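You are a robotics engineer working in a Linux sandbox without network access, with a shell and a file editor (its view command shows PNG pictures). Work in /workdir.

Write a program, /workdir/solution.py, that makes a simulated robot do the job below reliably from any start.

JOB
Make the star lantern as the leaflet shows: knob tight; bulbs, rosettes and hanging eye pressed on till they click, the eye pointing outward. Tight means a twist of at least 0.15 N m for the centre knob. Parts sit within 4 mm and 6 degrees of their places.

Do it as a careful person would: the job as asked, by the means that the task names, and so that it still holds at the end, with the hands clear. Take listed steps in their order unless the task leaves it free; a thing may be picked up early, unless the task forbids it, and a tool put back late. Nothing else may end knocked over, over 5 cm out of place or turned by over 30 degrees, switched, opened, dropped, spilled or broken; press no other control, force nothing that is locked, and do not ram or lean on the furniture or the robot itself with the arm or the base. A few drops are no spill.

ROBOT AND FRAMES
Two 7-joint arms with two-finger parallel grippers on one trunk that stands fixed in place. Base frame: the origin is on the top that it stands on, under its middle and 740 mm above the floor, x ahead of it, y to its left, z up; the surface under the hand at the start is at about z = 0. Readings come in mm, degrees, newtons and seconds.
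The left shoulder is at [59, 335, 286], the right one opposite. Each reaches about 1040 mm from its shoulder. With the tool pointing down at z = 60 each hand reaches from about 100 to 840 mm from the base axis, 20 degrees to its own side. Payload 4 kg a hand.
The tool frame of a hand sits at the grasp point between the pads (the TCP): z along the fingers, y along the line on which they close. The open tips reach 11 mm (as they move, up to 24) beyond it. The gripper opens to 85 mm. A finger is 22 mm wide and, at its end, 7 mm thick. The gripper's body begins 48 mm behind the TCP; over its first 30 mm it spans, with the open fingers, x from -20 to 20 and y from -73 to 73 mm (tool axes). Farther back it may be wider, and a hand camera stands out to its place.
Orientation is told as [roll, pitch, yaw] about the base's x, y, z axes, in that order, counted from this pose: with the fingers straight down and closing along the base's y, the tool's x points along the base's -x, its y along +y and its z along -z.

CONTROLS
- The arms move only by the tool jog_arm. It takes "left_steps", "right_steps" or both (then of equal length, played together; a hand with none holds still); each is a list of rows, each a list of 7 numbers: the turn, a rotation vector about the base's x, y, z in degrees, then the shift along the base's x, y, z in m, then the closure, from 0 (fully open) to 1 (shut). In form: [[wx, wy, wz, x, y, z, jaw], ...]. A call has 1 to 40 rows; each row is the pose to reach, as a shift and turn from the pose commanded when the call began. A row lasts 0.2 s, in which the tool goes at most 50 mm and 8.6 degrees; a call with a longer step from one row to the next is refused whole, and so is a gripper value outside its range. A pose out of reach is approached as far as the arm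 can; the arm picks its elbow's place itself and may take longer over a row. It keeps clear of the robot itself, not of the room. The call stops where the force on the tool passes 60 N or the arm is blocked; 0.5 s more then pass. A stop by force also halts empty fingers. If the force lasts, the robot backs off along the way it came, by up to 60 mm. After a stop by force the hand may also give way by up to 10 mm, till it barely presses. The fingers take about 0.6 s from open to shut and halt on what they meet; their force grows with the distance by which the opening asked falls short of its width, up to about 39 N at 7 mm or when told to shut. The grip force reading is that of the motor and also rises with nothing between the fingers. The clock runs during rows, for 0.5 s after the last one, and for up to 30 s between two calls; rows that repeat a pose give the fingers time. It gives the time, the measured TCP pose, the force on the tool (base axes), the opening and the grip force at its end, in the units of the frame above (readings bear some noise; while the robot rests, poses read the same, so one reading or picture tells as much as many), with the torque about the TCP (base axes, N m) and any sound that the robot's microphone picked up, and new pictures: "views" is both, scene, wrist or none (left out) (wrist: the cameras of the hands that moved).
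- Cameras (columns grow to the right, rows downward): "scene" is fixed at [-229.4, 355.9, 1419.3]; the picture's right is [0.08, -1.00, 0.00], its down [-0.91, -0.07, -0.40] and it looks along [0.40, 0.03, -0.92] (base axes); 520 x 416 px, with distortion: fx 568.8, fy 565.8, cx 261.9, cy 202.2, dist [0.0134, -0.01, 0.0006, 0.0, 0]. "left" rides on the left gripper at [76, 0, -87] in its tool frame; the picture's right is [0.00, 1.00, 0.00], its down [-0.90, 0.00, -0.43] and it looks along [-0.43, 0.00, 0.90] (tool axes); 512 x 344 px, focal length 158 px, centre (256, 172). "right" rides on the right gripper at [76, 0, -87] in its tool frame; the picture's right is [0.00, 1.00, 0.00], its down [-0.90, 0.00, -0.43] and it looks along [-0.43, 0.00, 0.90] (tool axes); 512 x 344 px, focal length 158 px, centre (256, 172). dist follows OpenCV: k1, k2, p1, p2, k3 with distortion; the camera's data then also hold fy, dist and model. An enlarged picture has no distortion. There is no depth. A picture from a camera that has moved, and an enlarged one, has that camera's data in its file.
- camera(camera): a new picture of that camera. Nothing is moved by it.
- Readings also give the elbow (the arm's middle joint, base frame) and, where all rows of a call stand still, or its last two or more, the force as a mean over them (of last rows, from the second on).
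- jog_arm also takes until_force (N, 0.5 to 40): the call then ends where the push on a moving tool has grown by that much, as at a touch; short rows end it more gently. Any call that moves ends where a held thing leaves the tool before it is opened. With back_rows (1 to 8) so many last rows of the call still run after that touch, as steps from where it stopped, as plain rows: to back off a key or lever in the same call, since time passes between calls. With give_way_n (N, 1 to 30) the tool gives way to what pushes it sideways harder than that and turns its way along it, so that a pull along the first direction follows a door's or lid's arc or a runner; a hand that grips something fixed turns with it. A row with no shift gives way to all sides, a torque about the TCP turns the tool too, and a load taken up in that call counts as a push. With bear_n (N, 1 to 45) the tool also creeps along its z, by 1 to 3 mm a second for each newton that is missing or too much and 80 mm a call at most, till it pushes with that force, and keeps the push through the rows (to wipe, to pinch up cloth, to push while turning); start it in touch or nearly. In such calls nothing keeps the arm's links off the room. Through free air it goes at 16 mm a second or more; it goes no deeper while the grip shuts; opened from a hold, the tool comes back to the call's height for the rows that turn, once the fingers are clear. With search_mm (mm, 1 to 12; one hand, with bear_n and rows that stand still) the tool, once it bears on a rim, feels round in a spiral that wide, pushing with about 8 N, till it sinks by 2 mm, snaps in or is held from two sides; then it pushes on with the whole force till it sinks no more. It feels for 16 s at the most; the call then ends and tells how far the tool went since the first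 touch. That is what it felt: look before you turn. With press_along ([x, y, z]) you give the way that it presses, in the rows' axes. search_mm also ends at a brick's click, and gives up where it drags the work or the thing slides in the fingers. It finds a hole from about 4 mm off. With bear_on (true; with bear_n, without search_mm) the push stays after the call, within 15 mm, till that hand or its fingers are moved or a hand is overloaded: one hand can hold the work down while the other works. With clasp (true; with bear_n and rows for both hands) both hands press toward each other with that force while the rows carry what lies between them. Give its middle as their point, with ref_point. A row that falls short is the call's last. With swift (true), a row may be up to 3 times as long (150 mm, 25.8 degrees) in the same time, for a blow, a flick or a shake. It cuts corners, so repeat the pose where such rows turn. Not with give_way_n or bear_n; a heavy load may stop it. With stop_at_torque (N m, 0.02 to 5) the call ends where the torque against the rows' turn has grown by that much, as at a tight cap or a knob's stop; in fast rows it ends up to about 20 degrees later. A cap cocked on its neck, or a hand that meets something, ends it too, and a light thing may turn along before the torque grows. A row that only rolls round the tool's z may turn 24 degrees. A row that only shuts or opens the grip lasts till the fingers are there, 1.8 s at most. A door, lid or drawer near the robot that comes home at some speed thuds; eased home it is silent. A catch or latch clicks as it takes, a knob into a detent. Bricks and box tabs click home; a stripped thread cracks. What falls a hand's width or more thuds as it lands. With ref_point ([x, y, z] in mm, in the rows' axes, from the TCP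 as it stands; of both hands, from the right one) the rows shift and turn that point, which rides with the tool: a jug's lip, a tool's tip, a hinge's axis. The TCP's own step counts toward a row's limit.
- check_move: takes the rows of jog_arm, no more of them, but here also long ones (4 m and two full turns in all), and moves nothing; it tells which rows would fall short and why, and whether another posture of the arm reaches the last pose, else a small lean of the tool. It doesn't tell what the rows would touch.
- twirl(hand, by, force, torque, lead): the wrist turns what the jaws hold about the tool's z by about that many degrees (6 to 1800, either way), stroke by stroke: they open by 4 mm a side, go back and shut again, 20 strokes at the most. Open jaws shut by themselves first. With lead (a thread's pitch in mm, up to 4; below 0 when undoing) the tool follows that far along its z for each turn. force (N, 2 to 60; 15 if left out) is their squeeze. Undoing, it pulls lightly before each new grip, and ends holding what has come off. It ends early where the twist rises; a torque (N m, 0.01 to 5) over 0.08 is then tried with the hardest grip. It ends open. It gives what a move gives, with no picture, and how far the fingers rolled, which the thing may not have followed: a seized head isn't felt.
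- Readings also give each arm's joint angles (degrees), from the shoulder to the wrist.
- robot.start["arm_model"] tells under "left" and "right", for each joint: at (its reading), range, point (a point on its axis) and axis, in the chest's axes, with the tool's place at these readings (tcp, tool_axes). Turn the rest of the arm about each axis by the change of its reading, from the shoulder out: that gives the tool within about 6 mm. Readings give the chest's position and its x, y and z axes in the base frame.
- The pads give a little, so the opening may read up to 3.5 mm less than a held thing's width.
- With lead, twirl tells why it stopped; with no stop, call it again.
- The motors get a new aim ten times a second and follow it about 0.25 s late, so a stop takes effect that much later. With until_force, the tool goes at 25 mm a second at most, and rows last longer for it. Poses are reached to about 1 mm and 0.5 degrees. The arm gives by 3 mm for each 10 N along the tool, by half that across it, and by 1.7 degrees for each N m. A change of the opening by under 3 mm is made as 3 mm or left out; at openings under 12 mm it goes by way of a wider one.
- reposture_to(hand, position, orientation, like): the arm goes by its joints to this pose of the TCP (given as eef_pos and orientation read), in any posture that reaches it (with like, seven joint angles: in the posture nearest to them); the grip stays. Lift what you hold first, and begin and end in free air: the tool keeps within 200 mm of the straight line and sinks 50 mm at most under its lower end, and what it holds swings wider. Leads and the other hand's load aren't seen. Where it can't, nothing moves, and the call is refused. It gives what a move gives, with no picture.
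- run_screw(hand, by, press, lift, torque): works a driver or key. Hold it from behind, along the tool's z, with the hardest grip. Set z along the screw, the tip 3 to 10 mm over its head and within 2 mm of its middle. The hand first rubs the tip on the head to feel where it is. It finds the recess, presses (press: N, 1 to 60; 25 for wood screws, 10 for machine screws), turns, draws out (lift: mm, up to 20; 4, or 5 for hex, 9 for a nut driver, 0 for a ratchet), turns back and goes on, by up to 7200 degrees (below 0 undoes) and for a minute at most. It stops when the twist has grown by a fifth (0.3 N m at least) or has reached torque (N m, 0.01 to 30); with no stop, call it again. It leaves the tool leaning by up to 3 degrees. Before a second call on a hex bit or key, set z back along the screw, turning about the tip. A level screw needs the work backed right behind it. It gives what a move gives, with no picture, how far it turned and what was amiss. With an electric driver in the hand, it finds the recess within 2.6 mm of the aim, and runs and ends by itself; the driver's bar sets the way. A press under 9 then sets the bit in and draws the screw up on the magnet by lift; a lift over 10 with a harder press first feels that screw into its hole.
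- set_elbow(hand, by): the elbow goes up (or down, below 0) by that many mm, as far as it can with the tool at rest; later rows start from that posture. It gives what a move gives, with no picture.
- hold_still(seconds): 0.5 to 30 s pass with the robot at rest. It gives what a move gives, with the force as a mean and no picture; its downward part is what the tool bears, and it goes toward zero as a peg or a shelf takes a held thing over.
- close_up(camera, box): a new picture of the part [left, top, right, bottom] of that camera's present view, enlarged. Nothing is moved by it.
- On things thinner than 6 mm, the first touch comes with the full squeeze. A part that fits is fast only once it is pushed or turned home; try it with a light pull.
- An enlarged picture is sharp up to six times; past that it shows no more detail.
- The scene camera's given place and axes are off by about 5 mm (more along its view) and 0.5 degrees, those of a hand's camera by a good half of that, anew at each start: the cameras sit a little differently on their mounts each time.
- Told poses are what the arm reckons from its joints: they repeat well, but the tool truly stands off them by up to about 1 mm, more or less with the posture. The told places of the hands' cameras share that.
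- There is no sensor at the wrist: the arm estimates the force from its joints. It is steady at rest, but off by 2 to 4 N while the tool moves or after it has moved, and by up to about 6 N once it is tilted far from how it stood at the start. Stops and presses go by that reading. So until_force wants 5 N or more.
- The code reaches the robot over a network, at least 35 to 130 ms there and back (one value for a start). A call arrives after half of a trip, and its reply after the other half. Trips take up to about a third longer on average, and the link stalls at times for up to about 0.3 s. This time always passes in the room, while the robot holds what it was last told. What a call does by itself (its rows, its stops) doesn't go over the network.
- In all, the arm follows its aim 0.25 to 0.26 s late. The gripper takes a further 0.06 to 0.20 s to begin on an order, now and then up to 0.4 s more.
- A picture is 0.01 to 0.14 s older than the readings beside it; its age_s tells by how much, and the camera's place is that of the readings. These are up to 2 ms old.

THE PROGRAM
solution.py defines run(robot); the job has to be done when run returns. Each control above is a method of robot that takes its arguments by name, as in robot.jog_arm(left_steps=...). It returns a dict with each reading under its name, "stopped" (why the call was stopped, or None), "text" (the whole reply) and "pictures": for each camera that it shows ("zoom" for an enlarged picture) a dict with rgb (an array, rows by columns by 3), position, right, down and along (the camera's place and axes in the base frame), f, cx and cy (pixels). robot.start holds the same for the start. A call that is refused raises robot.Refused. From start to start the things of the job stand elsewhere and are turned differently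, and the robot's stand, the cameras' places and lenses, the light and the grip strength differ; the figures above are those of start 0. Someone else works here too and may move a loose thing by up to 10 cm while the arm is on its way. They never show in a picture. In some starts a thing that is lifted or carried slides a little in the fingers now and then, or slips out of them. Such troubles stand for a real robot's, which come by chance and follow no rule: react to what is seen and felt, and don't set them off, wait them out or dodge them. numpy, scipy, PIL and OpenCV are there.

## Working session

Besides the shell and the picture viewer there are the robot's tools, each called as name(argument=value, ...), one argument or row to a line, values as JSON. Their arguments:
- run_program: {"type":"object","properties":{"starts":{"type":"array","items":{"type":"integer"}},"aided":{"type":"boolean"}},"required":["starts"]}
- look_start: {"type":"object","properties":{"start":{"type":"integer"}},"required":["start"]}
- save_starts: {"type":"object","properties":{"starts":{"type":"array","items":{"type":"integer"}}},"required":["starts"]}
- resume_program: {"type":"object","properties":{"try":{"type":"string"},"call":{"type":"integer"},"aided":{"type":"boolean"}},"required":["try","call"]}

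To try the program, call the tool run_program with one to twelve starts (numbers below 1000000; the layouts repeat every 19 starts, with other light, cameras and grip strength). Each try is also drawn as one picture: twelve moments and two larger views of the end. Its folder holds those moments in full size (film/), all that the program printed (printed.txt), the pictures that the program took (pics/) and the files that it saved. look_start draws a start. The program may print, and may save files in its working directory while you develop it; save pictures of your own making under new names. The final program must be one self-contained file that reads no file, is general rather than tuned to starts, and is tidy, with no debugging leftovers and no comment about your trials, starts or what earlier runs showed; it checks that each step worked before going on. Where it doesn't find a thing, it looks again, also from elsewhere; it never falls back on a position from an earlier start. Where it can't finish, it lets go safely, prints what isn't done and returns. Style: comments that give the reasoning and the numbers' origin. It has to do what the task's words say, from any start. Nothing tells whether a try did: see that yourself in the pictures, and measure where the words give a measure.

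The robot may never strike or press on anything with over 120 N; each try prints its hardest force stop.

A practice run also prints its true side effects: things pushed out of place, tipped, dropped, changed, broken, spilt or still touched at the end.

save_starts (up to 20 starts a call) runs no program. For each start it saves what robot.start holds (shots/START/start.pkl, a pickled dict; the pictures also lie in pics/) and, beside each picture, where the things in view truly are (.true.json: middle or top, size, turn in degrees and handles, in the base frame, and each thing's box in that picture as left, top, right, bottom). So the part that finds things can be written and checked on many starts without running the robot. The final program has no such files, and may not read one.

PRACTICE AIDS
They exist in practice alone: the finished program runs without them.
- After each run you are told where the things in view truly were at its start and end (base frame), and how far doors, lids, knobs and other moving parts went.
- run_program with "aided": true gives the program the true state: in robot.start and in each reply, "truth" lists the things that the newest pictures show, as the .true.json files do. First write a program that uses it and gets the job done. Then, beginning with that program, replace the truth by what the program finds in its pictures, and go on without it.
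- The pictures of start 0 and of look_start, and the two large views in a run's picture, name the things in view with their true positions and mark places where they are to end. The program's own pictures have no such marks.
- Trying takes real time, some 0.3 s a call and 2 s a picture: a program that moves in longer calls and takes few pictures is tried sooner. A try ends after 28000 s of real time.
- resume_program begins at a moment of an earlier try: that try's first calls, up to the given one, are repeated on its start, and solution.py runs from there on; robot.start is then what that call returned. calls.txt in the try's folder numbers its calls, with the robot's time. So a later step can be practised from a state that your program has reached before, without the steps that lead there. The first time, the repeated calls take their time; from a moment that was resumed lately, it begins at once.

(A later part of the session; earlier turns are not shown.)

```bash
cd /workdir && cat src/d_view* src/e_hand*
```

```text
# ---------------------------------------------------------------------------------------------
# Pictures
# ---------------------------------------------------------------------------------------------

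# In the plane (log red/green, log blue/green) each colour lies on a ray from the origin; shade
# leaves it in place and gloss moves it inward. Each entry is the ray's range of angles and the
# least and the greatest distance, once the table's blue has been balanced to TABLE_TINT.
TINTS = {
    "red": (-20, 12, 0.16, 9),
    "pink": (10, 50, 0.2, 9),
    "purple": (50, 95, 0.3, 9),
    "blue": (95, 152, 0.33, 9),
    "glossy blue": (95, 126, 0.17, 9),
    "table": (115, 192, 0.0, 0.42),
    "green": (197, 235, 0.12, 9),
    "wood": (250, 320, 0.14, 9),
    "gold": (250, 289, 0.3, 9),
    "yellow": (262, 286, 0.45, 9),
}
# The gold of the knob is also seen in the wood and in the yellow point.
LOOKALIKES = {"gold": ("wood", "yellow")}
TABLE_TINT = np.array([0.835, 1.0, 1.145])


class View:
    """A picture with its camera. `eye` is the camera's pose (x right, y down, z along)."""

    def __init__(self, picture, mount, gains, hidden=()):
        self.told = np.eye(4)
        axes = np.array([picture["right"], picture["down"], picture["along"]], float).T
        self.told[:3, :3] = Rotation.from_matrix(axes).as_matrix()
        self.told[:3, 3] = picture["position"]
        self.eye = self.told @ mount
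        self.inward = inverse(self.eye)
        self.f = float(picture["f"])
        # The told centre counts from the picture's corner, array indices from a pixel's middle.
        self.centre = np.array([picture["cx"], picture["cy"]], float) - 0.5
        self.rgb = cv2.GaussianBlur(picture["rgb"].astype(np.float32), (0, 0), 0.7) * np.float32(gains)
        self.size = self.rgb.shape[:2]
        self.masks = colour_masks(self.rgb)
        self.blind = self.silhouette(hidden)

    def to_pixels(self, in_camera):
        return self.centre + self.f * in_camera[..., :2] / np.maximum(in_camera[..., 2:], 1.0)

    def project(self, points):
        return self.to_pixels(carry(self.inward, points))

    def at_height(self, pixels, z):
        """The points at height z that these pixels show."""
        flat = (np.asarray(pixels, float) - self.centre) / self.f
        rays = np.concatenate([flat, np.ones_like(flat[..., :1])], -1) @ self.eye[:3, :3].T
        return self.eye[:3, 3] + rays * (z - self.eye[2, 3]) / np.minimum(rays[..., 2:], -1e-3)

    def paint(self, canvas, points, value):
        """Fills the outline of the convex body with these corners."""
        points = in_front(self.inward, points)
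        if len(points):
            fill_hull(canvas, self.project(points), value)

    def silhouette(self, bodies):
        canvas = np.zeros(self.size, np.uint8)
        for corners in bodies:
            self.paint(canvas, corners, 1)
        return canvas

    def scale(self, point):
        """Pixels for a millimetre at that point."""
        return self.f / max(carry(self.inward, point)[2], 15.0)

    def overlook(self, shape, colours):
        """Lets the shape count as bare table, except where something of these colours lies before it."""
        scale = self.scale(self.at_height(np.array(self.size[::-1]) / 2, 0))

        def brush(radius):
            return cv2.getStructuringElement(cv2.MORPH_ELLIPSE, (2 * round(radius * scale) + 1,) * 2)

        def covered_by(wanted):
            canvas = np.zeros(self.size, np.uint8)
            for own, corners in shape:
                self.paint(canvas, corners, int(wanted(own)))
            return cv2.dilate(canvas, brush(3)) > 0

        covered, thing = covered_by(bool), np.zeros(self.size, np.uint8)
        for colour in colours:
            alike = covered_by((colour, *LOOKALIKES.get(colour, ())).__contains__)
            # Opening drops pale fringes along edges or, from the gold, the points' borders and handles.
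            kept = cv2.morphologyEx((self.masks[colour] & ~alike).astype(np.uint8), cv2.MORPH_OPEN,
                                    brush(6.5 if colour == "gold" else 1))
            self.masks[colour][covered] = kept[covered]
            thing |= kept
        # Closing takes in gilt and gloss.
        thing = cv2.morphologyEx(thing, cv2.MORPH_CLOSE, brush(9))[covered] > 0
        self.masks["solid"][covered], self.masks["table"][covered] = thing, ~thing


def colour_masks(rgb):
    """Where the picture shows each of TINTS, "white", or any "solid" thing rather than the table."""
    logs, value = np.log(rgb + 4), rgb.max(-1)
    redness, blueness = logs[..., 0] - logs[..., 1], logs[..., 2] - logs[..., 1]
    angle, strength = np.degrees(np.arctan2(blueness, redness)), np.hypot(redness, blueness)
    # Deep shadow takes on the colour of the room, so dark places have to show more of their own.
    doubt = 5 / (value + 1)
    masks = {name: ((angle - low) % 360 < high - low) & (strength > least + doubt) & (strength < most)
             for name, (low, high, least, most) in TINTS.items()}
    pale = blueness - redness < 0.11
    masks["white"] = pale & (strength < 0.3) & (value > 35)
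    masks["blue"] |= masks.pop("glossy blue")
    masks["table"] &= ~pale & ~masks["blue"]
    masks["solid"] = np.any([found for name, found in masks.items() if name != "table"], 0) | (pale & (value > 35))
    return masks


def table_gains(view):
    """Factors for red, green and blue that undo the colour cast of a camera that is over the table.

    The commonest colour below it, short of the leaflets, is the table's.
    """
    points = view.at_height(np.moveaxis(np.indices(view.size)[::-1], 0, -1), 0)
    below = (np.linalg.norm(points[..., :2] - view.eye[:2, 3], axis=-1) < 250) & (points[..., 0] < 540)
    colours = view.rgb[below & (view.blind == 0)] + 4
    ratios = np.log(colours / colours[:, 1:2])
    common = np.median(ratios, 0)
    for spread in (0.2, 0.1, 0.05):
        common = np.average(ratios, 0, np.exp(-((ratios - common) ** 2).sum(1) / spread ** 2) + 1e-9)
    return TABLE_TINT / np.exp(common)


def in_front(in_camera, corners):
    """The corners of what is left of a convex body when it is cut off 15 mm before the camera."""
    depth = carry(in_camera, corners)[:, 2] - 15
    ahead = depth > 0
    part = (depth[ahead, None] / (depth[ahead, None] - depth[~ahead]))[..., None]
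    cuts = corners[ahead, None] * (1 - part) + corners[~ahead] * part
    return np.vstack([corners[ahead], cuts.reshape(-1, 3)])


def fill_hull(canvas, pixels, value):
    corners = np.clip(np.round(pixels * 8), -2e5, 2e5).astype(np.int32)
    cv2.fillConvexPoly(canvas, cv2.convexHull(corners), value, shift=3)


def sample(image, pixels):
    """The image at these (column, row) places, an array n x m x 2, interpolated."""
    places = pixels.astype(np.float32)
    return cv2.remap(image, places[..., 0], places[..., 1], cv2.INTER_LINEAR, borderMode=cv2.BORDER_REPLICATE)


def outline(view, shape, in_camera, spacing):
    """Points on the borders that the shape's colours should have in the picture.

    Gives the points (shape's frame), their outward normals (picture) and their colours.
    """
    colours = sorted({colour for colour, _ in shape}, key=str)
    canvas = np.zeros(view.size, np.uint8)
    points, normals, labels = [np.zeros((0, 3))], [np.zeros((0, 2))], [np.zeros(0, int)]
    for colour, corners in shape:
        corners = in_front(in_camera, corners)
        pixels = view.to_pixels(carry(in_camera, corners))
        if len(pixels) == 0 or (pixels.max(0) < 0).any() or (pixels.min(0) > view.size[::-1]).any():
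            continue
        label = colours.index(colour) + 1 if colour else 255
        fill_hull(canvas, pixels, label)
        ring = cv2.convexHull(pixels.astype(np.float32), returnPoints=False)[:, 0]
        after = np.roll(ring, -1)
        sides = pixels[after] - pixels[ring]
        spans = np.maximum(np.linalg.norm(sides, axis=1), 1e-6)
        ends = np.cumsum(spans)
        along = np.arange(spacing / 2, ends[-1], spacing)
        side = np.searchsorted(ends, along)
        part = 1 - (ends[side] - along) / spans[side]
        # Equal steps in the picture are unequal ones on an edge that runs into the distance.
        near, far = (carry(in_camera, corners[end[side]])[:, 2] for end in (ring, after))
        part = (part * near / (part * near + (1 - part) * far))[:, None]
        points.append(corners[ring[side]] * (1 - part) + corners[after[side]] * part)
        normals.append(sides[side][:, ::-1] * [1, -1] / spans[side, None])
        labels.append(np.full(len(side), label))
    points, normals, labels = np.vstack(points), np.vstack(normals), np.concatenate(labels)
    canvas[view.blind > 0] = 255
    pixels = view.to_pixels(carry(in_camera, points))
    keep = (labels < 255) & (pixels > 5).all(1) & (pixels < np.array(view.size[::-1]) - 6).all(1)
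    points, normals, labels, pixels = points[keep], normals[keep], labels[keep], pixels[keep]
    solid = colours.index("solid") + 1 if "solid" in colours else -1
    for step in (-2.0, 2.5, 4.0):
        column, row = np.round(pixels + step * normals).astype(int).T
        there = canvas[row, column]
        borders = (there == 0) | ((there != labels) & (there != 255) & (labels != solid))
        keep = there == labels if step < 0 else borders
        points, normals, labels, pixels = points[keep], normals[keep], labels[keep], pixels[keep]
    return points, normals, np.array(colours, object)[labels - 1]


def find_edges(view, pixels, normals, colours, reach):
    """How far along each normal its colour really ends (NaN where it doesn't within reach)."""
    steps = np.arange(-reach - 5, reach + 6, dtype=float)
    lines = pixels[:, None] + steps[None, :, None] * normals[:, None]
    inside = np.zeros(lines.shape[:2], np.float32)
    for colour in set(colours):
        inside[colours == colour] = sample(view.masks[colour].astype(np.float32), lines[colours == colour])
    drop = ndimage.correlate1d(inside, np.array([1, 1, 1, 0, -1, -1, -1]) / 3.0, axis=1, mode="nearest")
    drop[sample(view.blind.astype(np.float32), lines) > 0] = 0
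    score = np.where(np.abs(steps) <= reach, drop - 0.25 * np.abs(steps) / reach, -1)
    rows, best = np.arange(len(pixels)), score.argmax(1)
    # The mask's border depends on its thresholds; the steepest change of colour near it doesn't.
    fine = np.arange(-3.0, 3.01, 0.5)
    lines = pixels[:, None] + (steps[best, None] + fine)[..., None] * normals[:, None]
    profile = sample(view.rgb, lines)
    slope = np.linalg.norm(profile[:, 4:] - profile[:, :-4], axis=2) / np.sqrt(
        profile[:, 2:-2].sum(2) + 20)
    weight = np.maximum(slope - 0.75 * slope.max(1, keepdims=True), 0) + 1e-9
    offsets = steps[best] + (weight * fine[2:-2]).sum(1) / weight.sum(1)
    return np.where(drop[rows, best] > 0.6, offsets, np.nan)


def fit_outlines(views, shape, placing, spread, reaches):
    """Finds the numbers x for which the shape's outline lies best on the pictures' edges.

    placing(x) lists the shape's pose in each camera; x = 0 is the first guess and `spread` says
    how far off each number may be. Edges are sought within each of `reaches` (mm) in turn.
    Also gives the share of the outline that then lies on an edge.
    """
    spread = np.asarray(spread, float)
    x = np.zeros(len(spread))
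    share = 0.0
    for reach in reaches:
        matches, total = [], 0
        for view, in_camera in zip(views, placing(x)):
            points, normals, colours = outline(view, shape, in_camera, 3.0)
            total += len(points)
            if len(points) == 0:
                matches.append((points, normals, np.zeros(0), np.zeros(0)))
                continue
            seen = carry(in_camera, points)
            pixels, scale = view.to_pixels(seen), view.f / np.median(seen[:, 2])
            window = int(np.clip(reach * scale, 3, 70))
            offsets = find_edges(view, pixels, normals, colours, window)
            found = np.isfinite(offsets)
            goal = ((pixels * normals).sum(1) + offsets)[found]
            matches.append((points[found], normals[found], goal, np.full(found.sum(), max(window / 5, 0.8))))
        slack = np.concatenate([match[3] for match in matches])
        if len(slack) < 12:
            return x, 0.0

        def misfit(trial):
            return np.concatenate([
                (view.to_pixels(carry(in_camera, points)) * normals).sum(1) - goal
                for view, in_camera, (points, normals, goal, _) in zip(views, placing(trial), matches)])

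        for _ in range(4):
            error = misfit(x)
            slopes = np.stack([(misfit(x + step) - error) / 0.01 for step in np.eye(len(x)) * 0.01], 1)
            # Neighbouring points err together, so each counts as if it were 3 pixels unsure.
            weight = 1 / (1 + (error / slack) ** 2) ** 2 / 3.0 ** 2
            normal = slopes.T @ (slopes * weight[:, None]) + np.diag(spread ** -2)
            x = x - np.linalg.solve(normal, slopes.T @ (weight * error) + x / spread ** 2)
        share = float((np.abs(misfit(x)) < 4 * slack).sum()) / total
    return x, share


def fit_pose(view, shape, guess, pivot, spread, reaches):
    """The shape's pose and the share of its outline that fits.

    `spread` is for shifts along and turns about the axes of the pose `pivot`.
    """
    before, after = view.inward @ pivot, inverse(pivot) @ guess
    x, share = fit_outlines([view], shape, lambda x: [before @ nudge(x) @ after], spread, reaches)
    return pivot @ nudge(x) @ after, share


def match(view, shape, guesses, radius):
    """The guess whose silhouette best covers its colours when slid by up to `radius` mm.

    Gives it, so slid along the table, and a score that is 1 for a full cover with bare table all
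    round. Coarse, but unlike a fit it needs no close first guess.
    """
    corners = np.vstack(bodies_of(shape))
    scale = view.scale(carry(guesses[0], corners.mean(0)))
    # Some 70 pixels across the shape are enough to tell its heading.
    shrink = min(1.0, 70 / (np.ptp(corners, axis=0).max() * scale))
    reach = max(2, round(radius * scale * shrink))
    colours = sorted({colour for colour, _ in shape})
    seen = np.array([view.project(carry(guess, corners)) for guess in guesses])
    seen = (np.clip(seen, -1000, 1500) + 0.5) * shrink - 0.5
    origin = np.floor(seen.min((0, 1))) - 5
    width, height = (seen.max((0, 1)) + 7 - origin).astype(int)

    def window(mask):
        """What the fingers hide or the picture cuts off counts half."""
        image = cv2.resize(np.where(view.blind, np.float32(0.5), mask), None, fx=shrink, fy=shrink,
                           interpolation=cv2.INTER_AREA)
        return cv2.warpAffine(image, np.column_stack([np.eye(2), reach - origin]),
                              (width + 2 * reach, height + 2 * reach), borderValue=0.5)

    images = [window(~view.masks["table"]), *(window(view.masks[colour]) for colour in colours)]
    ends = np.cumsum([len(body) for _, body in shape])
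    best, best_score = guesses[0], -1.0
    for guess, pixels in zip(guesses, seen):
        canvas = np.zeros((height, width), np.uint8)
        for (colour, _), body in zip(shape, np.split(pixels - origin, ends)):
            fill_hull(canvas, body, colours.index(colour) + 1)
        # Colours bleed by a pixel, so the rim that has to be bare begins beyond that.
        rim = (cv2.dilate(canvas, np.ones((9, 9))) > 0) & (cv2.dilate(canvas, np.ones((3, 3))) == 0)
        areas = [(rim, -1.0), *((canvas == k + 1, 1 / len(colours)) for k in range(len(colours)))]
        scores = sum(cv2.matchTemplate(image, area.astype(np.float32), cv2.TM_CCORR) * (weight / max(area.sum(), 1))
                     for image, (area, weight) in zip(images, areas))
        _, score, _, place = cv2.minMaxLoc(scores)
        if score > best_score:
            middle = carry(guess, corners.mean(0))
            there = view.at_height(view.project(middle) + (np.array(place) - reach) / shrink, middle[2])
            best, best_score = shift(*(there - middle)) @ guess, score
    return best, best_score


def crossing(views, points):
    """The place nearest to the lines of sight from each camera to its point."""
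    eyes = np.array([view.eye[:3, 3] for view in views])
    across = np.array([np.eye(3) - np.outer(sight, sight) for sight in unit(points - eyes)])
    # A slight pull toward the points themselves settles the depth where the lines are parallel.
    return np.linalg.solve(across.sum(0) + 0.01 * np.eye(3),
                           np.einsum("kij,kj->i", across, eyes) + 0.01 * np.mean(points, 0))



# ---------------------------------------------------------------------------------------------
# The hands
# ---------------------------------------------------------------------------------------------

# The tool with its fingers straight down at yaw 0.
DOWN = np.diag([-1.0, 1.0, -1.0, 1.0])
FULL_OPENING = 85.0
# At this lean of the tool its camera looks straight down.
CAMERA_LEAN = 25.0
# How far the elbow may be swung from upright, about the line from shoulder to wrist.
SWIVELS = np.array([0.0, 20.0, -20.0, 40.0, -40.0])


def spin(axis, radians):
    """The matrices that turn by these angles about the y (1) or z (2) axis."""
    vectors = np.ravel(radians)[:, None] * np.eye(3)[axis]
    return Rotation.from_rotvec(vectors).as_matrix().reshape(*np.shape(radians), 3, 3)


def roll_bend_roll(turns):
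    """The angles about z, y and z again that make up these rotation matrices."""
    return np.degrees(np.stack([np.arctan2(turns[..., 1, 2], turns[..., 0, 2]),
                                np.arccos(np.clip(turns[..., 2, 2], -1, 1)),
                                np.arctan2(turns[..., 2, 1], -turns[..., 2, 0])], -1))


def tool_at(position, yaw, lean=0.0):
    """A tool pose. The camera is on the side opposite to `yaw`; lean > 0 tips that side up."""
    return shift(*position) @ turn(z=yaw) @ turn(y=lean) @ DOWN


def straight(start, goal, step, swing):
    """Poses from start to goal, at most `step` mm and `swing` degrees apart."""
    way, spin = goal[:3, 3] - start[:3, 3], rotation_vector(goal @ inverse(start))
    count = max(1, math.ceil(length(way) / step), math.ceil(length(spin) / swing))
    poses = []
    for part in np.arange(1, count + 1) / count:
        pose = turn(*spin * part) @ start
        pose[:3, 3] = start[:3, 3] + way * part
        poses.append(pose)
    return poses


class Hand:
    def __init__(self, robot, side):
        self.robot, self.side = robot, side
        self.jaw = 0.0
        self.mount = np.eye(4)
        self.parked = False
        self.shunned = []
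        self.clicked = False
        self.note(robot.start)
        self.aim, self.trust = self.pose, 3
        self.lens = robot.start["pictures"][side]
        first = View(self.lens, self.mount, np.ones(3), self.fingers())
        self.camera, self.gains = inverse(self.pose) @ first.told, table_gains(first)
        model = robot.start["arm_model"][side]
        points, axes = np.array(model["point"]), np.array(model["axis"])
        self.shoulder = points[1] + robot.start["chest position"]
        links = np.diff([points[1], points[3], points[5], model["tcp"]], axis=0)
        self.upper, self.fore, self.wrist = np.linalg.norm(links, axis=1)
        self.limits = np.array(model["range"])[:, 1]
        # The two arms count their rolling joints in opposite senses.
        self.senses = np.ones(7)
        self.senses[::2] = np.sign(dot(axes[::2], np.vstack([[0, 0, 1], links])))

    def note(self, reply):
        self.reply = reply
        self.clicked |= "heard: snap" in reply["text"]
        self.pose = shift(*reply[self.side + "_eef_pos"])
        angles = Rotation.from_euler("xyz", reply[self.side + "_orientation"], degrees=True)
        self.pose[:3, :3] = angles.as_matrix() @ DOWN[:3, :3]
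        self.force = np.array(reply[self.side + "_force"], float)
        self.width = float(reply[self.side + "_gripper_width"])
        self.joints = np.array(reply[self.side + "_joint angles"], float)
        return reply

    def rows(self, poses):
        return [[*map(float, rotation_vector(pose @ inverse(self.aim))),
                 *map(float, (pose[:3, 3] - self.aim[:3, 3]) / 1000), self.jaw] for pose in poses]

    def resync(self):
        self.aim, self.trust = self.pose, 0

    def play(self, poses, **options):
        """Runs through the poses, one a row."""
        for first in range(0, len(poses), 40):
            batch = poses[first:first + 40]
            reply = self.note(self.robot.jog_arm(**{self.side + "_steps": self.rows(batch)}, **options))
            self.aim = batch[-1]
            if reply["stopped"] or "bear_n" in options:
                self.resync()
                return reply
        # The tool stops some 0.3 mm off its aim, by chance. Correcting each such error would double
        # it, so the aim is only drawn toward the readings by an average over the last few.
        off = inverse(self.aim) @ self.pose
        error = np.concatenate([off[:3, 3], rotation_vector(off)])
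        if np.abs(error).max() > 2.5:
            self.resync()
        else:
            self.aim = self.aim @ nudge(error / min(self.trust + 1.5, 7))
            self.trust += 1
        return reply

    def move(self, *goals, step=40.0, swing=8.0, rest=0, **options):
        poses, start = [], self.aim
        for goal in goals:
            poses += straight(start, goal, step, swing)
            start = goal
        return self.play(poses + [start] * rest, **options)

    def follow(self, way, step):
        """Goes along closely spaced poses, skipping as many of them as a row's length allows."""
        marks = [self.aim]
        for pose, following in zip(way, way[1:]):
            if len(straight(marks[-1], following, step, 8.0)) > 1:
                marks.append(pose)
        return self.move(*marks[1:], way[-1], step=step)

    def can_follow(self, poses):
        return "fall short" not in self.robot.check_move(**{self.side + "_steps": self.rows(poses)})["text"]

    def set_opening(self, width):
        """The fingers follow during the next move."""
        self.jaw = float(np.clip(1 - width / FULL_OPENING, 0, 1))

    def open_to(self, width):
        self.set_opening(width)
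        return self.play([self.aim])

    def press(self, force, rows=4, **options):
        """Pushes straight down, however the tool leans."""
        return self.play([self.aim] * rows, bear_n=force, press_along=[0, 0, -1], **options)

    def station(self, bearing, distance, twist, height):
        """A pose from which the camera looks straight down; the angles count outward."""
        outward = math.copysign(1, self.shoulder[1])
        x, y, _ = self.shoulder + carry(turn(z=bearing * outward), [distance, 0, 0])
        return tool_at((x, y, height), (bearing + twist) * outward + 180, CAMERA_LEAN)

    def pose_at(self, joints):
        """The tool's pose for these joint angles, to about a centimetre."""
        pose = shift(*self.shoulder)
        for k, link in enumerate((self.upper, self.fore, self.wrist)):
            roll, bend = (joints * self.senses)[2 * k:2 * k + 2]
            pose = pose @ turn(z=roll) @ turn(y=bend) @ shift(z=link)
        return pose @ turn(z=joints[6] * self.senses[6] + 180)

    def postures(self, poses):
        """Joint angles for each of the poses and SWIVELS (last index but one), and their strains.

        A strain is 0 for an easy posture, 1 and over for one that the arm can't be trusted to reach.
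        """
        poses = poses[..., None, :, :]
        line = poses[..., :3, 3] - self.wrist * poses[..., :3, 2] - self.shoulder
        span = np.linalg.norm(line, axis=-1)
        elbow = np.arccos(np.clip((span ** 2 - self.upper ** 2 - self.fore ** 2) / (2 * self.upper * self.fore), -1, 1))
        raised = np.arctan2(self.fore * np.sin(elbow), self.upper + self.fore * np.cos(elbow))
        upper_arm = (spin(2, np.arctan2(line[..., 1], line[..., 0])) @ spin(1, np.arccos(line[..., 2] / span))
                     @ spin(2, np.radians(SWIVELS)) @ spin(1, -raised))
        wrist = np.swapaxes(upper_arm @ spin(1, elbow), -1, -2) @ (poses[..., :3, :3] * [-1, -1, 1])
        shoulder, wrist = roll_bend_roll(upper_arm), roll_bend_roll(wrist)
        # Bending the other way gives the same turn; the upper arm does so rather than roll over.
        shoulder = np.where(np.abs(shoulder[..., 2:]) > 90, wrap(shoulder * [1, -1, 1] + [180, 0, 180]), shoulder)
        joints = np.insert(np.concatenate([shoulder, wrist], -1), 3, np.degrees(elbow), -1)
        near_limit = (1 - (self.limits - np.abs(joints) - 5) / 20).max(-1)
        stretched = (span + 60 - self.upper - self.fore) / 50
        # Rather than straighten its wrist or bend it outward, the arm swings its elbow down, which
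        # might then strike something.
        wrist_out = np.maximum(1 - wrist[..., 1] / 25, (np.abs(wrist[..., 0]) - 75) / 40)
        # An upright elbow and a last joint near its middle make for short ways between poses.
        awkward = (SWIVELS / 100) ** 2 + np.abs(joints[..., 6]) / 1500
        return joints * self.senses, np.max([near_limit, stretched, wrist_out], 0).clip(0) + awkward

    def strain(self, poses):
        return self.postures(poses)[1].min(-1)

    def swing_to(self, goal, joints):
        """Goes to the pose by the joints, which unlike rows can't wind the arm against its stops."""
        angles = Rotation.from_matrix(goal[:3, :3] @ DOWN[:3, :3]).as_euler("xyz", degrees=True)
        reply = self.note(self.robot.reposture_to(hand=self.side, position=goal[:3, 3].tolist(),
                                                  orientation=angles.tolist(), like=joints.tolist()))
        self.aim, self.trust = (self.pose, 0) if reply["stopped"] else (goal, 3)
        return reply

    def fingers(self):
        return [carry(self.pose, body) for body in finger_bodies(self.width)]

    def look(self, point=None, span=None, hidden=()):
        """A picture; with a point, enlarged so that `span` mm round it fill its height."""
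        height, width = self.lens["rgb"].shape[:2]
        if point is None:
            picture = self.robot.camera(camera=self.side)["pictures"][self.side]
        else:
            seen = carry(inverse(self.pose @ self.camera @ self.mount), point)
            scale = self.lens["f"] / max(seen[2], 1.0)
            box = np.array([width, height]) / np.clip(height / (span * scale), 1.05, 6.0)
            middle = np.array([self.lens["cx"], self.lens["cy"]]) + seen[:2] * scale
            corner = np.clip(middle - box / 2, 0, [width, height] - box)
            edges = [int(v) for v in (*corner, *(corner + box))]
            picture = self.robot.close_up(camera=self.side, box=edges)["pictures"]["zoom"]
        return View(picture, self.mount, self.gains, [*hidden, *self.fingers()])
```

```bash
cd /workdir && cat src/f_table* src/g_parts* src/h_plan*
```

```text
# ---------------------------------------------------------------------------------------------
# The map of the table
# ---------------------------------------------------------------------------------------------

class Table:
    """How high things stand on the table, on a grid whose first index runs along x."""

    CELL = 2.0
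    CORNER = np.array([-100.0, -1000.0])
    # Heights are rounded up to these: fine where the lantern's layers lie, coarse above.
    LEVELS = np.array([8, 17, 21, 24, 30, 50, 75, 100, 125, 150, 180, 210, 240, 270, 900.0])
    # No loose part is higher than PART, and other small things stay under LOW. The highest things
    # on the table are the leaflets, tent cards whose fronts rise by SLOPE.
    PART, LOW, TALL, WALL, SLOPE = 24, 50, 270, 900, 1.82

    def __init__(self):
        cells = np.moveaxis(np.indices((550, 1050)), 0, -1)
        self.points = np.dstack([self.CORNER + cells * self.CELL, np.zeros(cells.shape[:2])])
        self.bare = np.zeros(cells.shape[:2], bool)
        self.foreign = np.zeros_like(self.bare)
        self.tall = np.zeros(self.bare.shape)
        self.distances = None
        self.stack([])

    def cell(self, points):
        cells = np.round((np.asarray(points)[..., :2] - self.CORNER) / self.CELL).astype(int)
        return tuple(np.moveaxis(np.clip(cells, 0, np.array(self.bare.shape) - 1), -1, 0))

    def disc(self, point, radius):
        return np.hypot(self.points[..., 0] - point[0], self.points[..., 1] - point[1]) < radius

    def is_open(self, point):
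        """What seems to lie within a tall thing is a picture on a leaflet, or a part of the robot."""
        return self.tall[self.cell(point)] < 30

    def distance_to(self, cells):
        return cv2.distanceTransform((~cells).astype(np.uint8), cv2.DIST_L2, 5).clip(0, 1000) * self.CELL

    def flatten(self, view, steepest):
        """Each cell's pixel, and whether it is in sight within that angle from straight down."""
        in_camera = carry(view.inward, self.points)
        pixels = view.to_pixels(in_camera)
        blind = cv2.dilate(view.blind, np.ones((13, 13), np.uint8))
        return pixels, (self.disc(view.eye[:3, 3], view.eye[2, 3] * math.tan(math.radians(steepest)))
                        & (in_camera[..., 2] > 20) & (sample(blind, pixels) == 0)
                        & (pixels > 0).all(-1) & (pixels < np.array(view.size[::-1]) - 1).all(-1))

    def draw(self, views, frame, parts, posts):
        """Makes the map from views of all sides: a cell is bare if any of them shows the table there."""
        bare = self.disc(frame[:3, 3], 180)
        for view in views:
            pixels, seen = self.flatten(view, 62)
            bare |= seen & (sample(view.masks["table"].astype(np.uint8), pixels) > 0)
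        patches, _ = ndimage.label(ndimage.binary_opening(ndimage.binary_closing(bare)))
        self.bare = patches == patches[self.cell(frame[:3, 3])]
        rows, columns = (np.flatnonzero(self.bare.sum(axis) > 50) for axis in (1, 0))
        top = np.zeros_like(bare)
        top[rows[0] + 3:rows[-1] - 3, columns[0] + 3:columns[-1] - 3] = True
        self.foreign = ~self.bare
        for point, size in parts:
            self.foreign &= ~self.disc(point, size / 2 + 12)
        # What a disc of 45 mm fits into is no small thing, and may be tall and overhang by 20 mm.
        inside = self.distance_to(self.distance_to(~(top & self.foreign)) > 45)
        self.tall = np.where((inside < 65) | (self.distance_to(top) > 70), self.TALL, 0.0)
        self.slope_leaflet(inside < 45, frame)
        self.tall[rows[-1]:] = self.WALL
        for point in posts:
            self.tall[self.disc(point, 54)] = self.WALL

    def slope_leaflet(self, large, frame):
        """The large thing behind the frame is the leaflet; the hands need the room over its foot."""
        x, y = self.points[:, 0, 0], self.points[0, :, 1]
        fronts = x[(large & (x[:, None] > frame[0, 3])).argmax(0)]
        level = np.abs(fronts - np.median(fronts[np.abs(y - frame[1, 3]) < 100])) < 20
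        level &= (np.abs(y - frame[1, 3]) < 300) & (fronts > frame[0, 3])
        if level.sum() * self.CELL > 250:
            behind = x[:, None] - np.polyval(np.polyfit(y[level], fronts[level], 1), y)
            leaflet = ndimage.binary_dilation(level, iterations=35) & (behind > -30)
            self.tall[leaflet] = np.minimum(self.tall, self.SLOPE * np.maximum(behind + 3, 0))[leaflet]

    def renew(self, view, frame, ignored):
        """A view from close above replaces what was known; the bodies in `ignored` count as table."""
        pixels, seen = self.flatten(view, 40)
        margin = 2 * round(4 * view.f / view.eye[2, 3]) + 1
        skipped = cv2.dilate(view.silhouette(ignored), np.ones((margin, margin), np.uint8))
        self.bare[seen] = sample((~view.masks["solid"]).astype(np.uint8) | skipped, pixels)[seen] > 0
        self.bare |= self.disc(frame[:3, 3], 150)
        # The wooden things, frame and rack, are no higher than the parts.
        self.foreign &= self.distance_to(seen & (sample(view.masks["wood"].astype(np.uint8), pixels) > 0)) > 10

    def stack(self, bodies):
        """Works out the room round all that is on the map, and round these bodies."""
        heights = np.maximum(self.tall, ~self.bare * np.where(self.foreign, self.LOW, self.PART))
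        for corners in bodies:
            footprint = np.zeros(self.bare.shape, np.uint8)
            fill_hull(footprint, ((corners[:, :2] - self.CORNER) / self.CELL)[:, ::-1], 1)
            heights[footprint > 0] = np.maximum(heights[footprint > 0], corners[:, 2].max() - 0.3)
        self.distances = np.array([self.distance_to(heights > below) for below in (0, *self.LEVELS[:-1])])

    def intrusion(self, poses, balls):
        """0 if all balls have the gap they wish for, 1 if one touches something, more if it is inside."""
        centres = balls[:, :3] @ np.swapaxes(poses[..., :3, :3], -1, -2) + poses[..., None, :3, 3]
        beside = np.moveaxis(self.distances[(slice(None), *self.cell(centres))], 0, -1)
        gaps = np.hypot(beside, np.maximum(centres[..., 2:] - self.LEVELS, 0)).min(-1)
        # The finger tips alone may come right down to the table top.
        gaps = np.minimum(gaps, centres[..., 2] + np.where(balls[:, 4] > 4, 0, balls[:, 4])) - balls[:, 3]
        return np.maximum(1 - gaps / balls[:, 4], 0).max(-1)

    def free_spots(self, radius):
        """Places 40 mm apart with bare table within that radius or, failing that, those with the most.

        They are well out from the robot's posts and well short of the leaflets.
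        """
        spots, room = self.points[::20, ::20], self.distances[0, ::20, ::20]
        room = room * (spots[..., 0] > 180) * (spots[..., 0] < 600)
        return spots[room >= min(radius, np.sort(room, None)[-6])]


# ---------------------------------------------------------------------------------------------
# The parts, and finding them in a picture
# ---------------------------------------------------------------------------------------------

@dataclass
class Pinch:
    point: tuple  # what the pads close on, from a level pose under the middle of the lying part
    yaw: float    # 0 to close across the part, 90 along it
    width: float  # of the part there
    depth: float  # how far the pads may reach below the point
    behind: bool = False  # the part is wider further along, so the tool mustn't lean over it
    all_round: bool = False  # the fingers can come from below as well, when the part has fallen over


@dataclass(eq=False)
class Kind:
    name: str
    shape: list        # in its colours
    lying: np.ndarray  # its pose on the table, from a level pose under its middle
    size: float        # across, on the table
    turns: int         # in how many ways it is the same, turned about its own z
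    pinches: list      # it is set in with the first; the others get it out of a tight place
    mouth: float       # how high over its seat it first meets socket, post or peg
    rest: float        # how high over its seat it rests before it is pressed or screwed home
    lean: float = 36   # how far the tool may lean while it is set in
    clicks: bool = False  # it is a push fit
    gilt: bool = False    # it has a border in the frame's colour

    @property
    def upright(self):
        return self.lying[2, 2] > 0.5

    @property
    def solid(self):
        """The shape as seen against the bare table; only a bulb's two ends need their colours."""
        return dyed("solid", bodies_of(self.shape)) if self.upright else self.shape

    @cached_property
    def corners(self):
        return np.vstack(bodies_of(self.shape))

    def before(self, background):
        """The shape as seen before these bodies: a gilt border shows only where the table is behind it."""
        return dyed(None, background) + self.solid if self.gilt else self.shape

    def middle(self, pose):
        return carry(pose, (self.corners.min(0) + self.corners.max(0)) / 2)

    def tilt(self, pose):
        """How far the pose is from the way in which the part normally lies."""
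        return abs(math.degrees(math.acos(np.clip(pose[2, 2], -1, 1)) - math.acos(self.lying[2, 2])))

    def lies_flat(self, pose):
        return self.tilt(pose) < 12 and abs(self.middle(pose)[2] - self.middle(self.lying)[2]) < 4

    def variants(self, pose):
        return np.array([pose @ turn(z=360 * k / self.turns) for k in range(self.turns)])

    def jaws(self, pinch):
        """The pinch as a pose in the part's frame, with the closing line along y."""
        return inverse(self.lying) @ shift(*pinch.point) @ turn(z=pinch.yaw)

    def grips(self, pinch, fallen=False):
        """Tool poses in the part's frame. A leaning pad dips a corner, which is put at the pinch's depth."""
        pads = []
        for lean in (0, 20, -20, 35, -35) if self.upright else (0, 20, -20, 35, -35, 55):
            sine, cosine = abs(math.sin(math.radians(lean))), math.cos(math.radians(lean))
            from_side = min(11.0, 0.7 * pinch.depth / max(sine, 1e-6))
            pads.append((lean, math.copysign(11 - from_side, lean), (pinch.depth - from_side * sine) / cosine))
        if fallen and pinch.all_round:
            pads += [(lean, 0, 4.5) for lean in range(45, 316, 15)]
        grips = [tool_at(pinch.point, pinch.yaw + yaw, lean) @ shift(aside, 0, from_tip - tip_reach(pinch.width))
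                 for lean, aside, from_tip in pads for yaw in (0, 180)]
        return inverse(self.lying) @ np.array([grip for grip in grips if not pinch.behind or grip[0, 2] > -0.1])


def star_point(colour):
    """It is taken across its handle, along it, or by the plate's side corners."""
    pinches = [Pinch((6, 0, 16), 0, 12, 5.5), Pinch((16.6, 0, 16), 90, 38.2, 5.5),
               Pinch((-32.7, 0, 5), 0, 69.4, 3.8, all_round=True)]
    return Kind(colour + " point", dyed(colour, POINT), shift(x=-21), 136, 1, pinches, 12.9, 0, gilt=True)


YELLOW_POINT, RED_POINT, GREEN_POINT = (star_point(colour) for colour in ("yellow", "red", "green"))
# A bulb lies on its side and has to stand: the tool leans one way to take it, the other to set it in.
BULB = Kind("bulb", dyed("green", STEM) + dyed("white", GLASS), shift(-5, 0, 8.5) @ turn(y=90), 37, 24,
            [Pinch((8.5, 0, 8.5), 0, 16.9, 7), Pinch((-18, 0, 7.5), 0, 7.7, 6, behind=True),
             Pinch((0, 0, 8), 90, 36.2, 6.5)], 13.0, 1.2, lean=56, clicks=True)
CENTRE_FLOWER = Kind("flower", dyed("pink", FLOWER), shift(), 75, 10,
                     [Pinch((0, 0, 9.5), 0, 37, 4.2), Pinch((0, 0, 3), 0, 73, 1.8, all_round=True)], 23.0, 0)
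# The knob is set on with an upright tool, which can turn it straight away.
CENTRE_KNOB = Kind("knob", dyed("gold", KNOB), shift(), 27, 24,
                   [Pinch((0, 0, 7), 0, 26.9, 4.5, all_round=True)], 10.0, 7.2, lean=1)
WHITE_ROSETTE = Kind("rosette", dyed("white", ROSETTE), shift(), 39, 24,
                     [Pinch((0, 0, 8), 0, 38, 5.7, all_round=True)], 9.1, 1.1, clicks=True)
HANGING_EYE = Kind("eye", dyed("blue", EYE), shift(x=-12), 43, 1,
                   [Pinch((-15, 0, 8), 0, 18.1, 5.8, all_round=True),
                    Pinch((0, 0, 4.5), 90, 42.4, 3.3, all_round=True)], 9.1, 1.1, clicks=True)

# The leaflet's steps: each part with its seat on the frame. The flower shows a notch to the yellow point.
STEPS = [(kind, turn(z=angle) @ shift(60.8, 0, 7.9)) for kind, angle in
         [(YELLOW_POINT, 0), (RED_POINT, 72), (RED_POINT, -72), (GREEN_POINT, 144), (GREEN_POINT, -144)]]
STEPS += [(BULB, turn(z=angle) @ shift(60.8, 0, 20.8)) for angle in (0, 72, -72, 144, -144)]
STEPS += [(CENTRE_FLOWER, turn(z=18) @ shift(z=16.7)), (CENTRE_KNOB, shift(z=30))]
STEPS += [(WHITE_ROSETTE, turn(z=angle) @ shift(148, 0, 7.9)) for angle in (36, -36, 108, -108, 180)]
STEPS += [(HANGING_EYE, shift(167.2, 0, 7.7))]
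KINDS = list(dict.fromkeys(kind for kind, _ in STEPS))


def locate(view, kind, point, radius):
    """The part's pose near that point of the table, whichever way it is turned, and the match's score."""
    headings = np.arange(0, 360 / kind.turns if kind.upright else 360, 15)
    return match(view, kind.solid, [flat_pose(*point[:2], yaw) @ kind.lying for yaw in headings], radius)


def fit_any_way_up(views, kind, middle):
    """The pose of a part that is seen from several sides round that point, and the share that fits."""
    pivot, centred = shift(*middle), shift(*-kind.middle(np.eye(4)))

    def cover(attitude):
        return sum(match(view, kind.solid, [pivot @ attitude @ centred], 4)[1] for view in views)

    def fit(attitude):
        # Each posture puts its camera off by a millimetre or so, hence two more numbers for each view.
        x, share = fit_outlines(
            views, kind.solid,
            lambda x: [shift(*x[6 + 2 * k:8 + 2 * k]) @ view.inward @ pivot @ nudge(x) @ attitude @ centred
                       for k, view in enumerate(views)],
            [4, 4, 4, 15, 15, 15] + [1, 1] * len(views), (7, 5, 3, 2, 1.2))
        return pivot @ nudge(x) @ attitude @ centred, share

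    def merit(pose, share):
        """Outlines hardly tell top from bottom, but parts mostly land upright, and on the table."""
        return share - kind.tilt(pose) / 3000 - 0.12 * (abs(carry(pose, kind.corners)[:, 2].min() - 0.5) > 3)

    fits = []
    for tilt in (0, 30, 60, 90, 135, 180):
        yaws = range(0, 360, 20) if tilt % 180 or kind.turns == 1 else [0]
        rolls = range(0, 360, 90) if tilt % 180 and kind.turns == 1 else [0]
        attitudes = [turn(z=yaw) @ turn(y=tilt) @ turn(z=roll) for yaw in yaws for roll in rolls]
        fits += map(fit, sorted(attitudes, key=cover)[-2:])
    return max(fits, key=lambda found: merit(*found))


def sightings(view, kind):
    """The middles and scores of the picture's patches that have the part's size, shape and colour."""
    lying = moved(kind.lying, kind.shape)
    places = []
    # Gloss breaks up a patch of colour, and a solid patch merges with a neighbour's: try both sorts.
    for colour in dict.fromkeys(colour for colour, _ in [*dyed("solid", [None]), *lying]):
        bodies = [corners for own, corners in lying if colour in (own, "solid")]
        patches = ndimage.binary_closing(view.masks[colour] & (view.blind == 0)).astype(np.uint8)
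        _, labels, stats, middles = cv2.connectedComponentsWithStats(patches)
        for label in np.flatnonzero(stats[1:, cv2.CC_STAT_AREA] >= 8) + 1:
            point = view.at_height(middles[label], 8)
            if length(point[:2] - view.eye[:2, 3]) > 1.5 * view.eye[2, 3]:
                continue
            due = view.silhouette(corners + [*point[:2], 0] for corners in bodies).sum()
            if (0.2 * due < stats[label, cv2.CC_STAT_AREA] < 1.6 * due
                    and any(view.masks[own][labels == label].any() for own in dict(lying))
                    and all(length(point - other) > kind.size / 4 for other in places)):
                places.append(point)
    found = []
    for point in places:
        pose, score = locate(view, kind, point, kind.size / 2.5)
        inside = view.silhouette(bodies_of(moved(pose, kind.shape))) > 0
        # Holes, gilt and gloss leave about half of a part's face in its colour.
        if score > 0.25 and view.masks[kind.shape[-1][0]][inside].sum() > 0.3 * inside.sum():
            found.append((kind.middle(pose), score))
    return found


# ---------------------------------------------------------------------------------------------
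# Choosing hand, grip and way
# ---------------------------------------------------------------------------------------------

# The fingers come down this much wider than a part, and let go of it by as much.
SPREAD = 9.0
# Setting a part down and taking it anew costs as much as a pose halfway to the arm's limits.
RELAY_COST = 1.4


@dataclass
class Plan:
    cost: float
    hand: Hand
    start: np.ndarray  # the part on the table; of a round part, the turn that suits the hand
    pinch: Pinch
    grip: np.ndarray   # the tool in the part's frame
    goal: np.ndarray   # the part on its seat, or on the spot from which it is taken anew
    direct: bool


def lean_of(poses):
    return np.degrees(np.arccos(np.clip(-poses[..., 2, 2], -1, 1)))


def effort(table, hand, poses, balls):
    """The cost of tool poses: 0 if easy and clear, 4 at the limit of the arm or of the room."""
    cost = sum(bad + 3 * bad ** 2 for bad in (hand.strain(poses), table.intrusion(poses, balls)))
    for pose in hand.shunned:
        near = np.linalg.norm(poses[..., :3, 3] - pose[:3, 3], axis=-1) < 80
        cost = cost + 20 * (near & ((poses[..., :3, :3] * pose[:3, :3]).sum((-1, -2)) > 2.9))
    return cost


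def grip_costs(table, hand, poses, grips, width):
    """The cost of each grip (last index) with the part at each of the poses."""
    tools = poses[..., None, :, :] @ grips
    return effort(table, hand, tools, hand_balls(width + SPREAD)) + (lean_of(tools) / 100) ** 2


def spots_for(table, kind, near):
    """Poses in which the part could be laid on the table; the index runs over spots, then headings."""
    spots = table.free_spots(kind.size / 2 + 30)
    spots = spots[np.argsort(np.linalg.norm(spots[:, :2] - near[:2], axis=1))][:120:2]
    turned = np.array([turn(z=yaw) @ kind.lying for yaw in range(0, 360, 30)])
    return np.array([shift(*spot) @ turned for spot in spots])


def resting_places(table, hand, kind, pinch, grips, near):
    """Poses in which the part could be let go of on a free spot, and the cost of each with each grip.

    A part that is held the wrong way up is let go of tipped, as little as the hand allows.
    """
    spots, jaws = spots_for(table, kind, near), kind.jaws(pinch)
    spots = spots[::len(spots) // 15 + 1]
    poses, costs = [], []
    for tilt in range(-100, 101, 20) if pinch.all_round else [0]:
        tipped = jaws @ turn(y=tilt) @ inverse(jaws)
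        poses.append(shift(z=-carry(kind.lying @ tipped, kind.corners)[:, 2].min()) @ spots @ tipped)
        costs.append(grip_costs(table, hand, shift(z=3) @ poses[-1], grips, pinch.width)
                     + abs(tilt) / 25 + np.linspace(0, 0.5, len(spots))[:, None, None])
    return np.reshape(poses, (-1, 4, 4)), np.reshape(costs, (-1, len(grips)))


def rescue_plan(table, hands, kind, pose):
    """The cheapest way to take a part that has fallen over, or on to something, and lay it on a free spot."""
    starts, plans = kind.variants(pose), []
    for hand, (number, pinch) in itertools.product(hands, enumerate(kind.pinches)):
        grips = kind.grips(pinch, fallen=True)
        # With the closing line aslant, one finger would come down on the part rather than beside it.
        aslant = (starts @ kind.jaws(pinch))[:, 2, 1, None]
        taking = grip_costs(table, hand, starts, grips, pinch.width) + 8 * aslant ** 2 + 0.6 * number
        fair = np.flatnonzero(taking.min(0) < taking.min() + 4)
        goals, laying = resting_places(table, hand, kind, pinch, grips[fair], pose[:3, 3])
        total = laying + taking.min(0)[fair]
        goal, grip = np.unravel_index(total.argmin(), total.shape)
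        plans.append(Plan(total.min(), hand, starts[taking[:, fair[grip]].argmin()], pinch, grips[fair[grip]],
                          goals[goal], False))
    return min(plans, key=lambda plan: plan.cost)


def choose_plan(table, hands, kind, pose, seat):
    """The cheapest way to bring the part from its pose to its seat, if need be by way of a free spot."""
    def costs(hand, poses, pinch=kind.pinches[0]):
        return grip_costs(table, hand, poses, kind.grips(pinch), pinch.width)

    def cheapest(hand, pinch, goals, ending, direct):
        # Other things being equal, the hand that is out keeps working.
        taking = costs(hand, starts, pinch) + 0.15 * hand.parked
        total = taking.min(0) + ending
        best = np.unravel_index(total.argmin(), total.shape)
        return Plan(total[best], hand, starts[taking[:, best[-1]].argmin()], pinch, kind.grips(pinch)[best[-1]],
                    goals[best[:-1]], direct)

    starts, seats = kind.variants(pose) if kind.upright else pose[None], kind.variants(seat)
    lean = lean_of(seats[:, None] @ kind.grips(kind.pinches[0]))
    setting = {hand: costs(hand, seats) + (lean / 110) ** 2 + 99 * (lean > kind.lean) for hand in hands}
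    plans = [cheapest(hand, kind.pinches[0], seats, setting[hand], True) for hand in hands]
    if min(plan.cost for plan in plans) > RELAY_COST:
        spots = spots_for(table, kind, (pose[:3, 3] + seat[:3, 3]) / 2)
        onward = np.min([(costs(hand, spots) + setting[hand].min(0)).min(-1) for hand in hands], 0)
        if len(starts) > 1:
            # A round part can be taken anew in any turn.
            onward[:] = onward.min(1, keepdims=True)
        onward += RELAY_COST + np.linspace(0, 0.3, len(spots))[:, None]
        plans += [cheapest(hand, pinch, spots, costs(hand, spots, pinch) + onward[..., None] + 0.6 * number, False)
                  for hand in hands for number, pinch in enumerate(kind.pinches)]
    return min(plans, key=lambda plan: plan.cost)


def viewpoints(hand, point, distance, lean):
    """Tool poses, one every 30 degrees round, with the point in the middle of the camera's picture."""
    tools = [tool_at((0, 0, 0), yaw, lean) for yaw in range(0, 360, 30)]
    return np.array([shift(*point - carry(tool @ hand.camera, [0, 0, distance])) @ tool for tool in tools])


def way_over(table, hand, goal, joints, balls):
    """Poses from above the hand to above the goal, as low as is safely clear of everything.

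    The tool turns as it would if the joints went straight to theirs, so that the wrist isn't wound
    against its stops. It goes on the arc that they would make, straight, or bowed the other way.
    """
    count = int(np.abs(joints - hand.joints).max() / 2) + 2
    arc = np.array([hand.pose_at(posture) for posture in np.linspace(hand.joints, joints, count)])
    arc[[0, -1]] = hand.aim, goal
    line = np.linspace(hand.aim[:3, 3], goal[:3, 3], count)
    floor = Table.LOW + 10 + (balls[:, 3] - arc[:, 2, :3] @ balls[:, :3].T).max()
    choices = []
    for bow, sloping, rise in itertools.product((1, 0, -1), (False, True), (0, 40, 80, 130, 180, 240)):
        way = arc.copy()
        way[:, :3, 3] = line + bow * (arc[:, :3, 3] - line)
        way[:, 2, 3] = np.maximum(line[:, 2] if sloping else line[:, 2].max(), floor + rise)
        cost = 2 * hand.strain(way).max() ** 2 + 8 * table.intrusion(way, balls).max() ** 2
        choices.append((cost + rise / 150 + 0.3 * sloping + 0.1 * (1 - bow), way))
    return min(choices, key=lambda choice: choice[0])[1]
```

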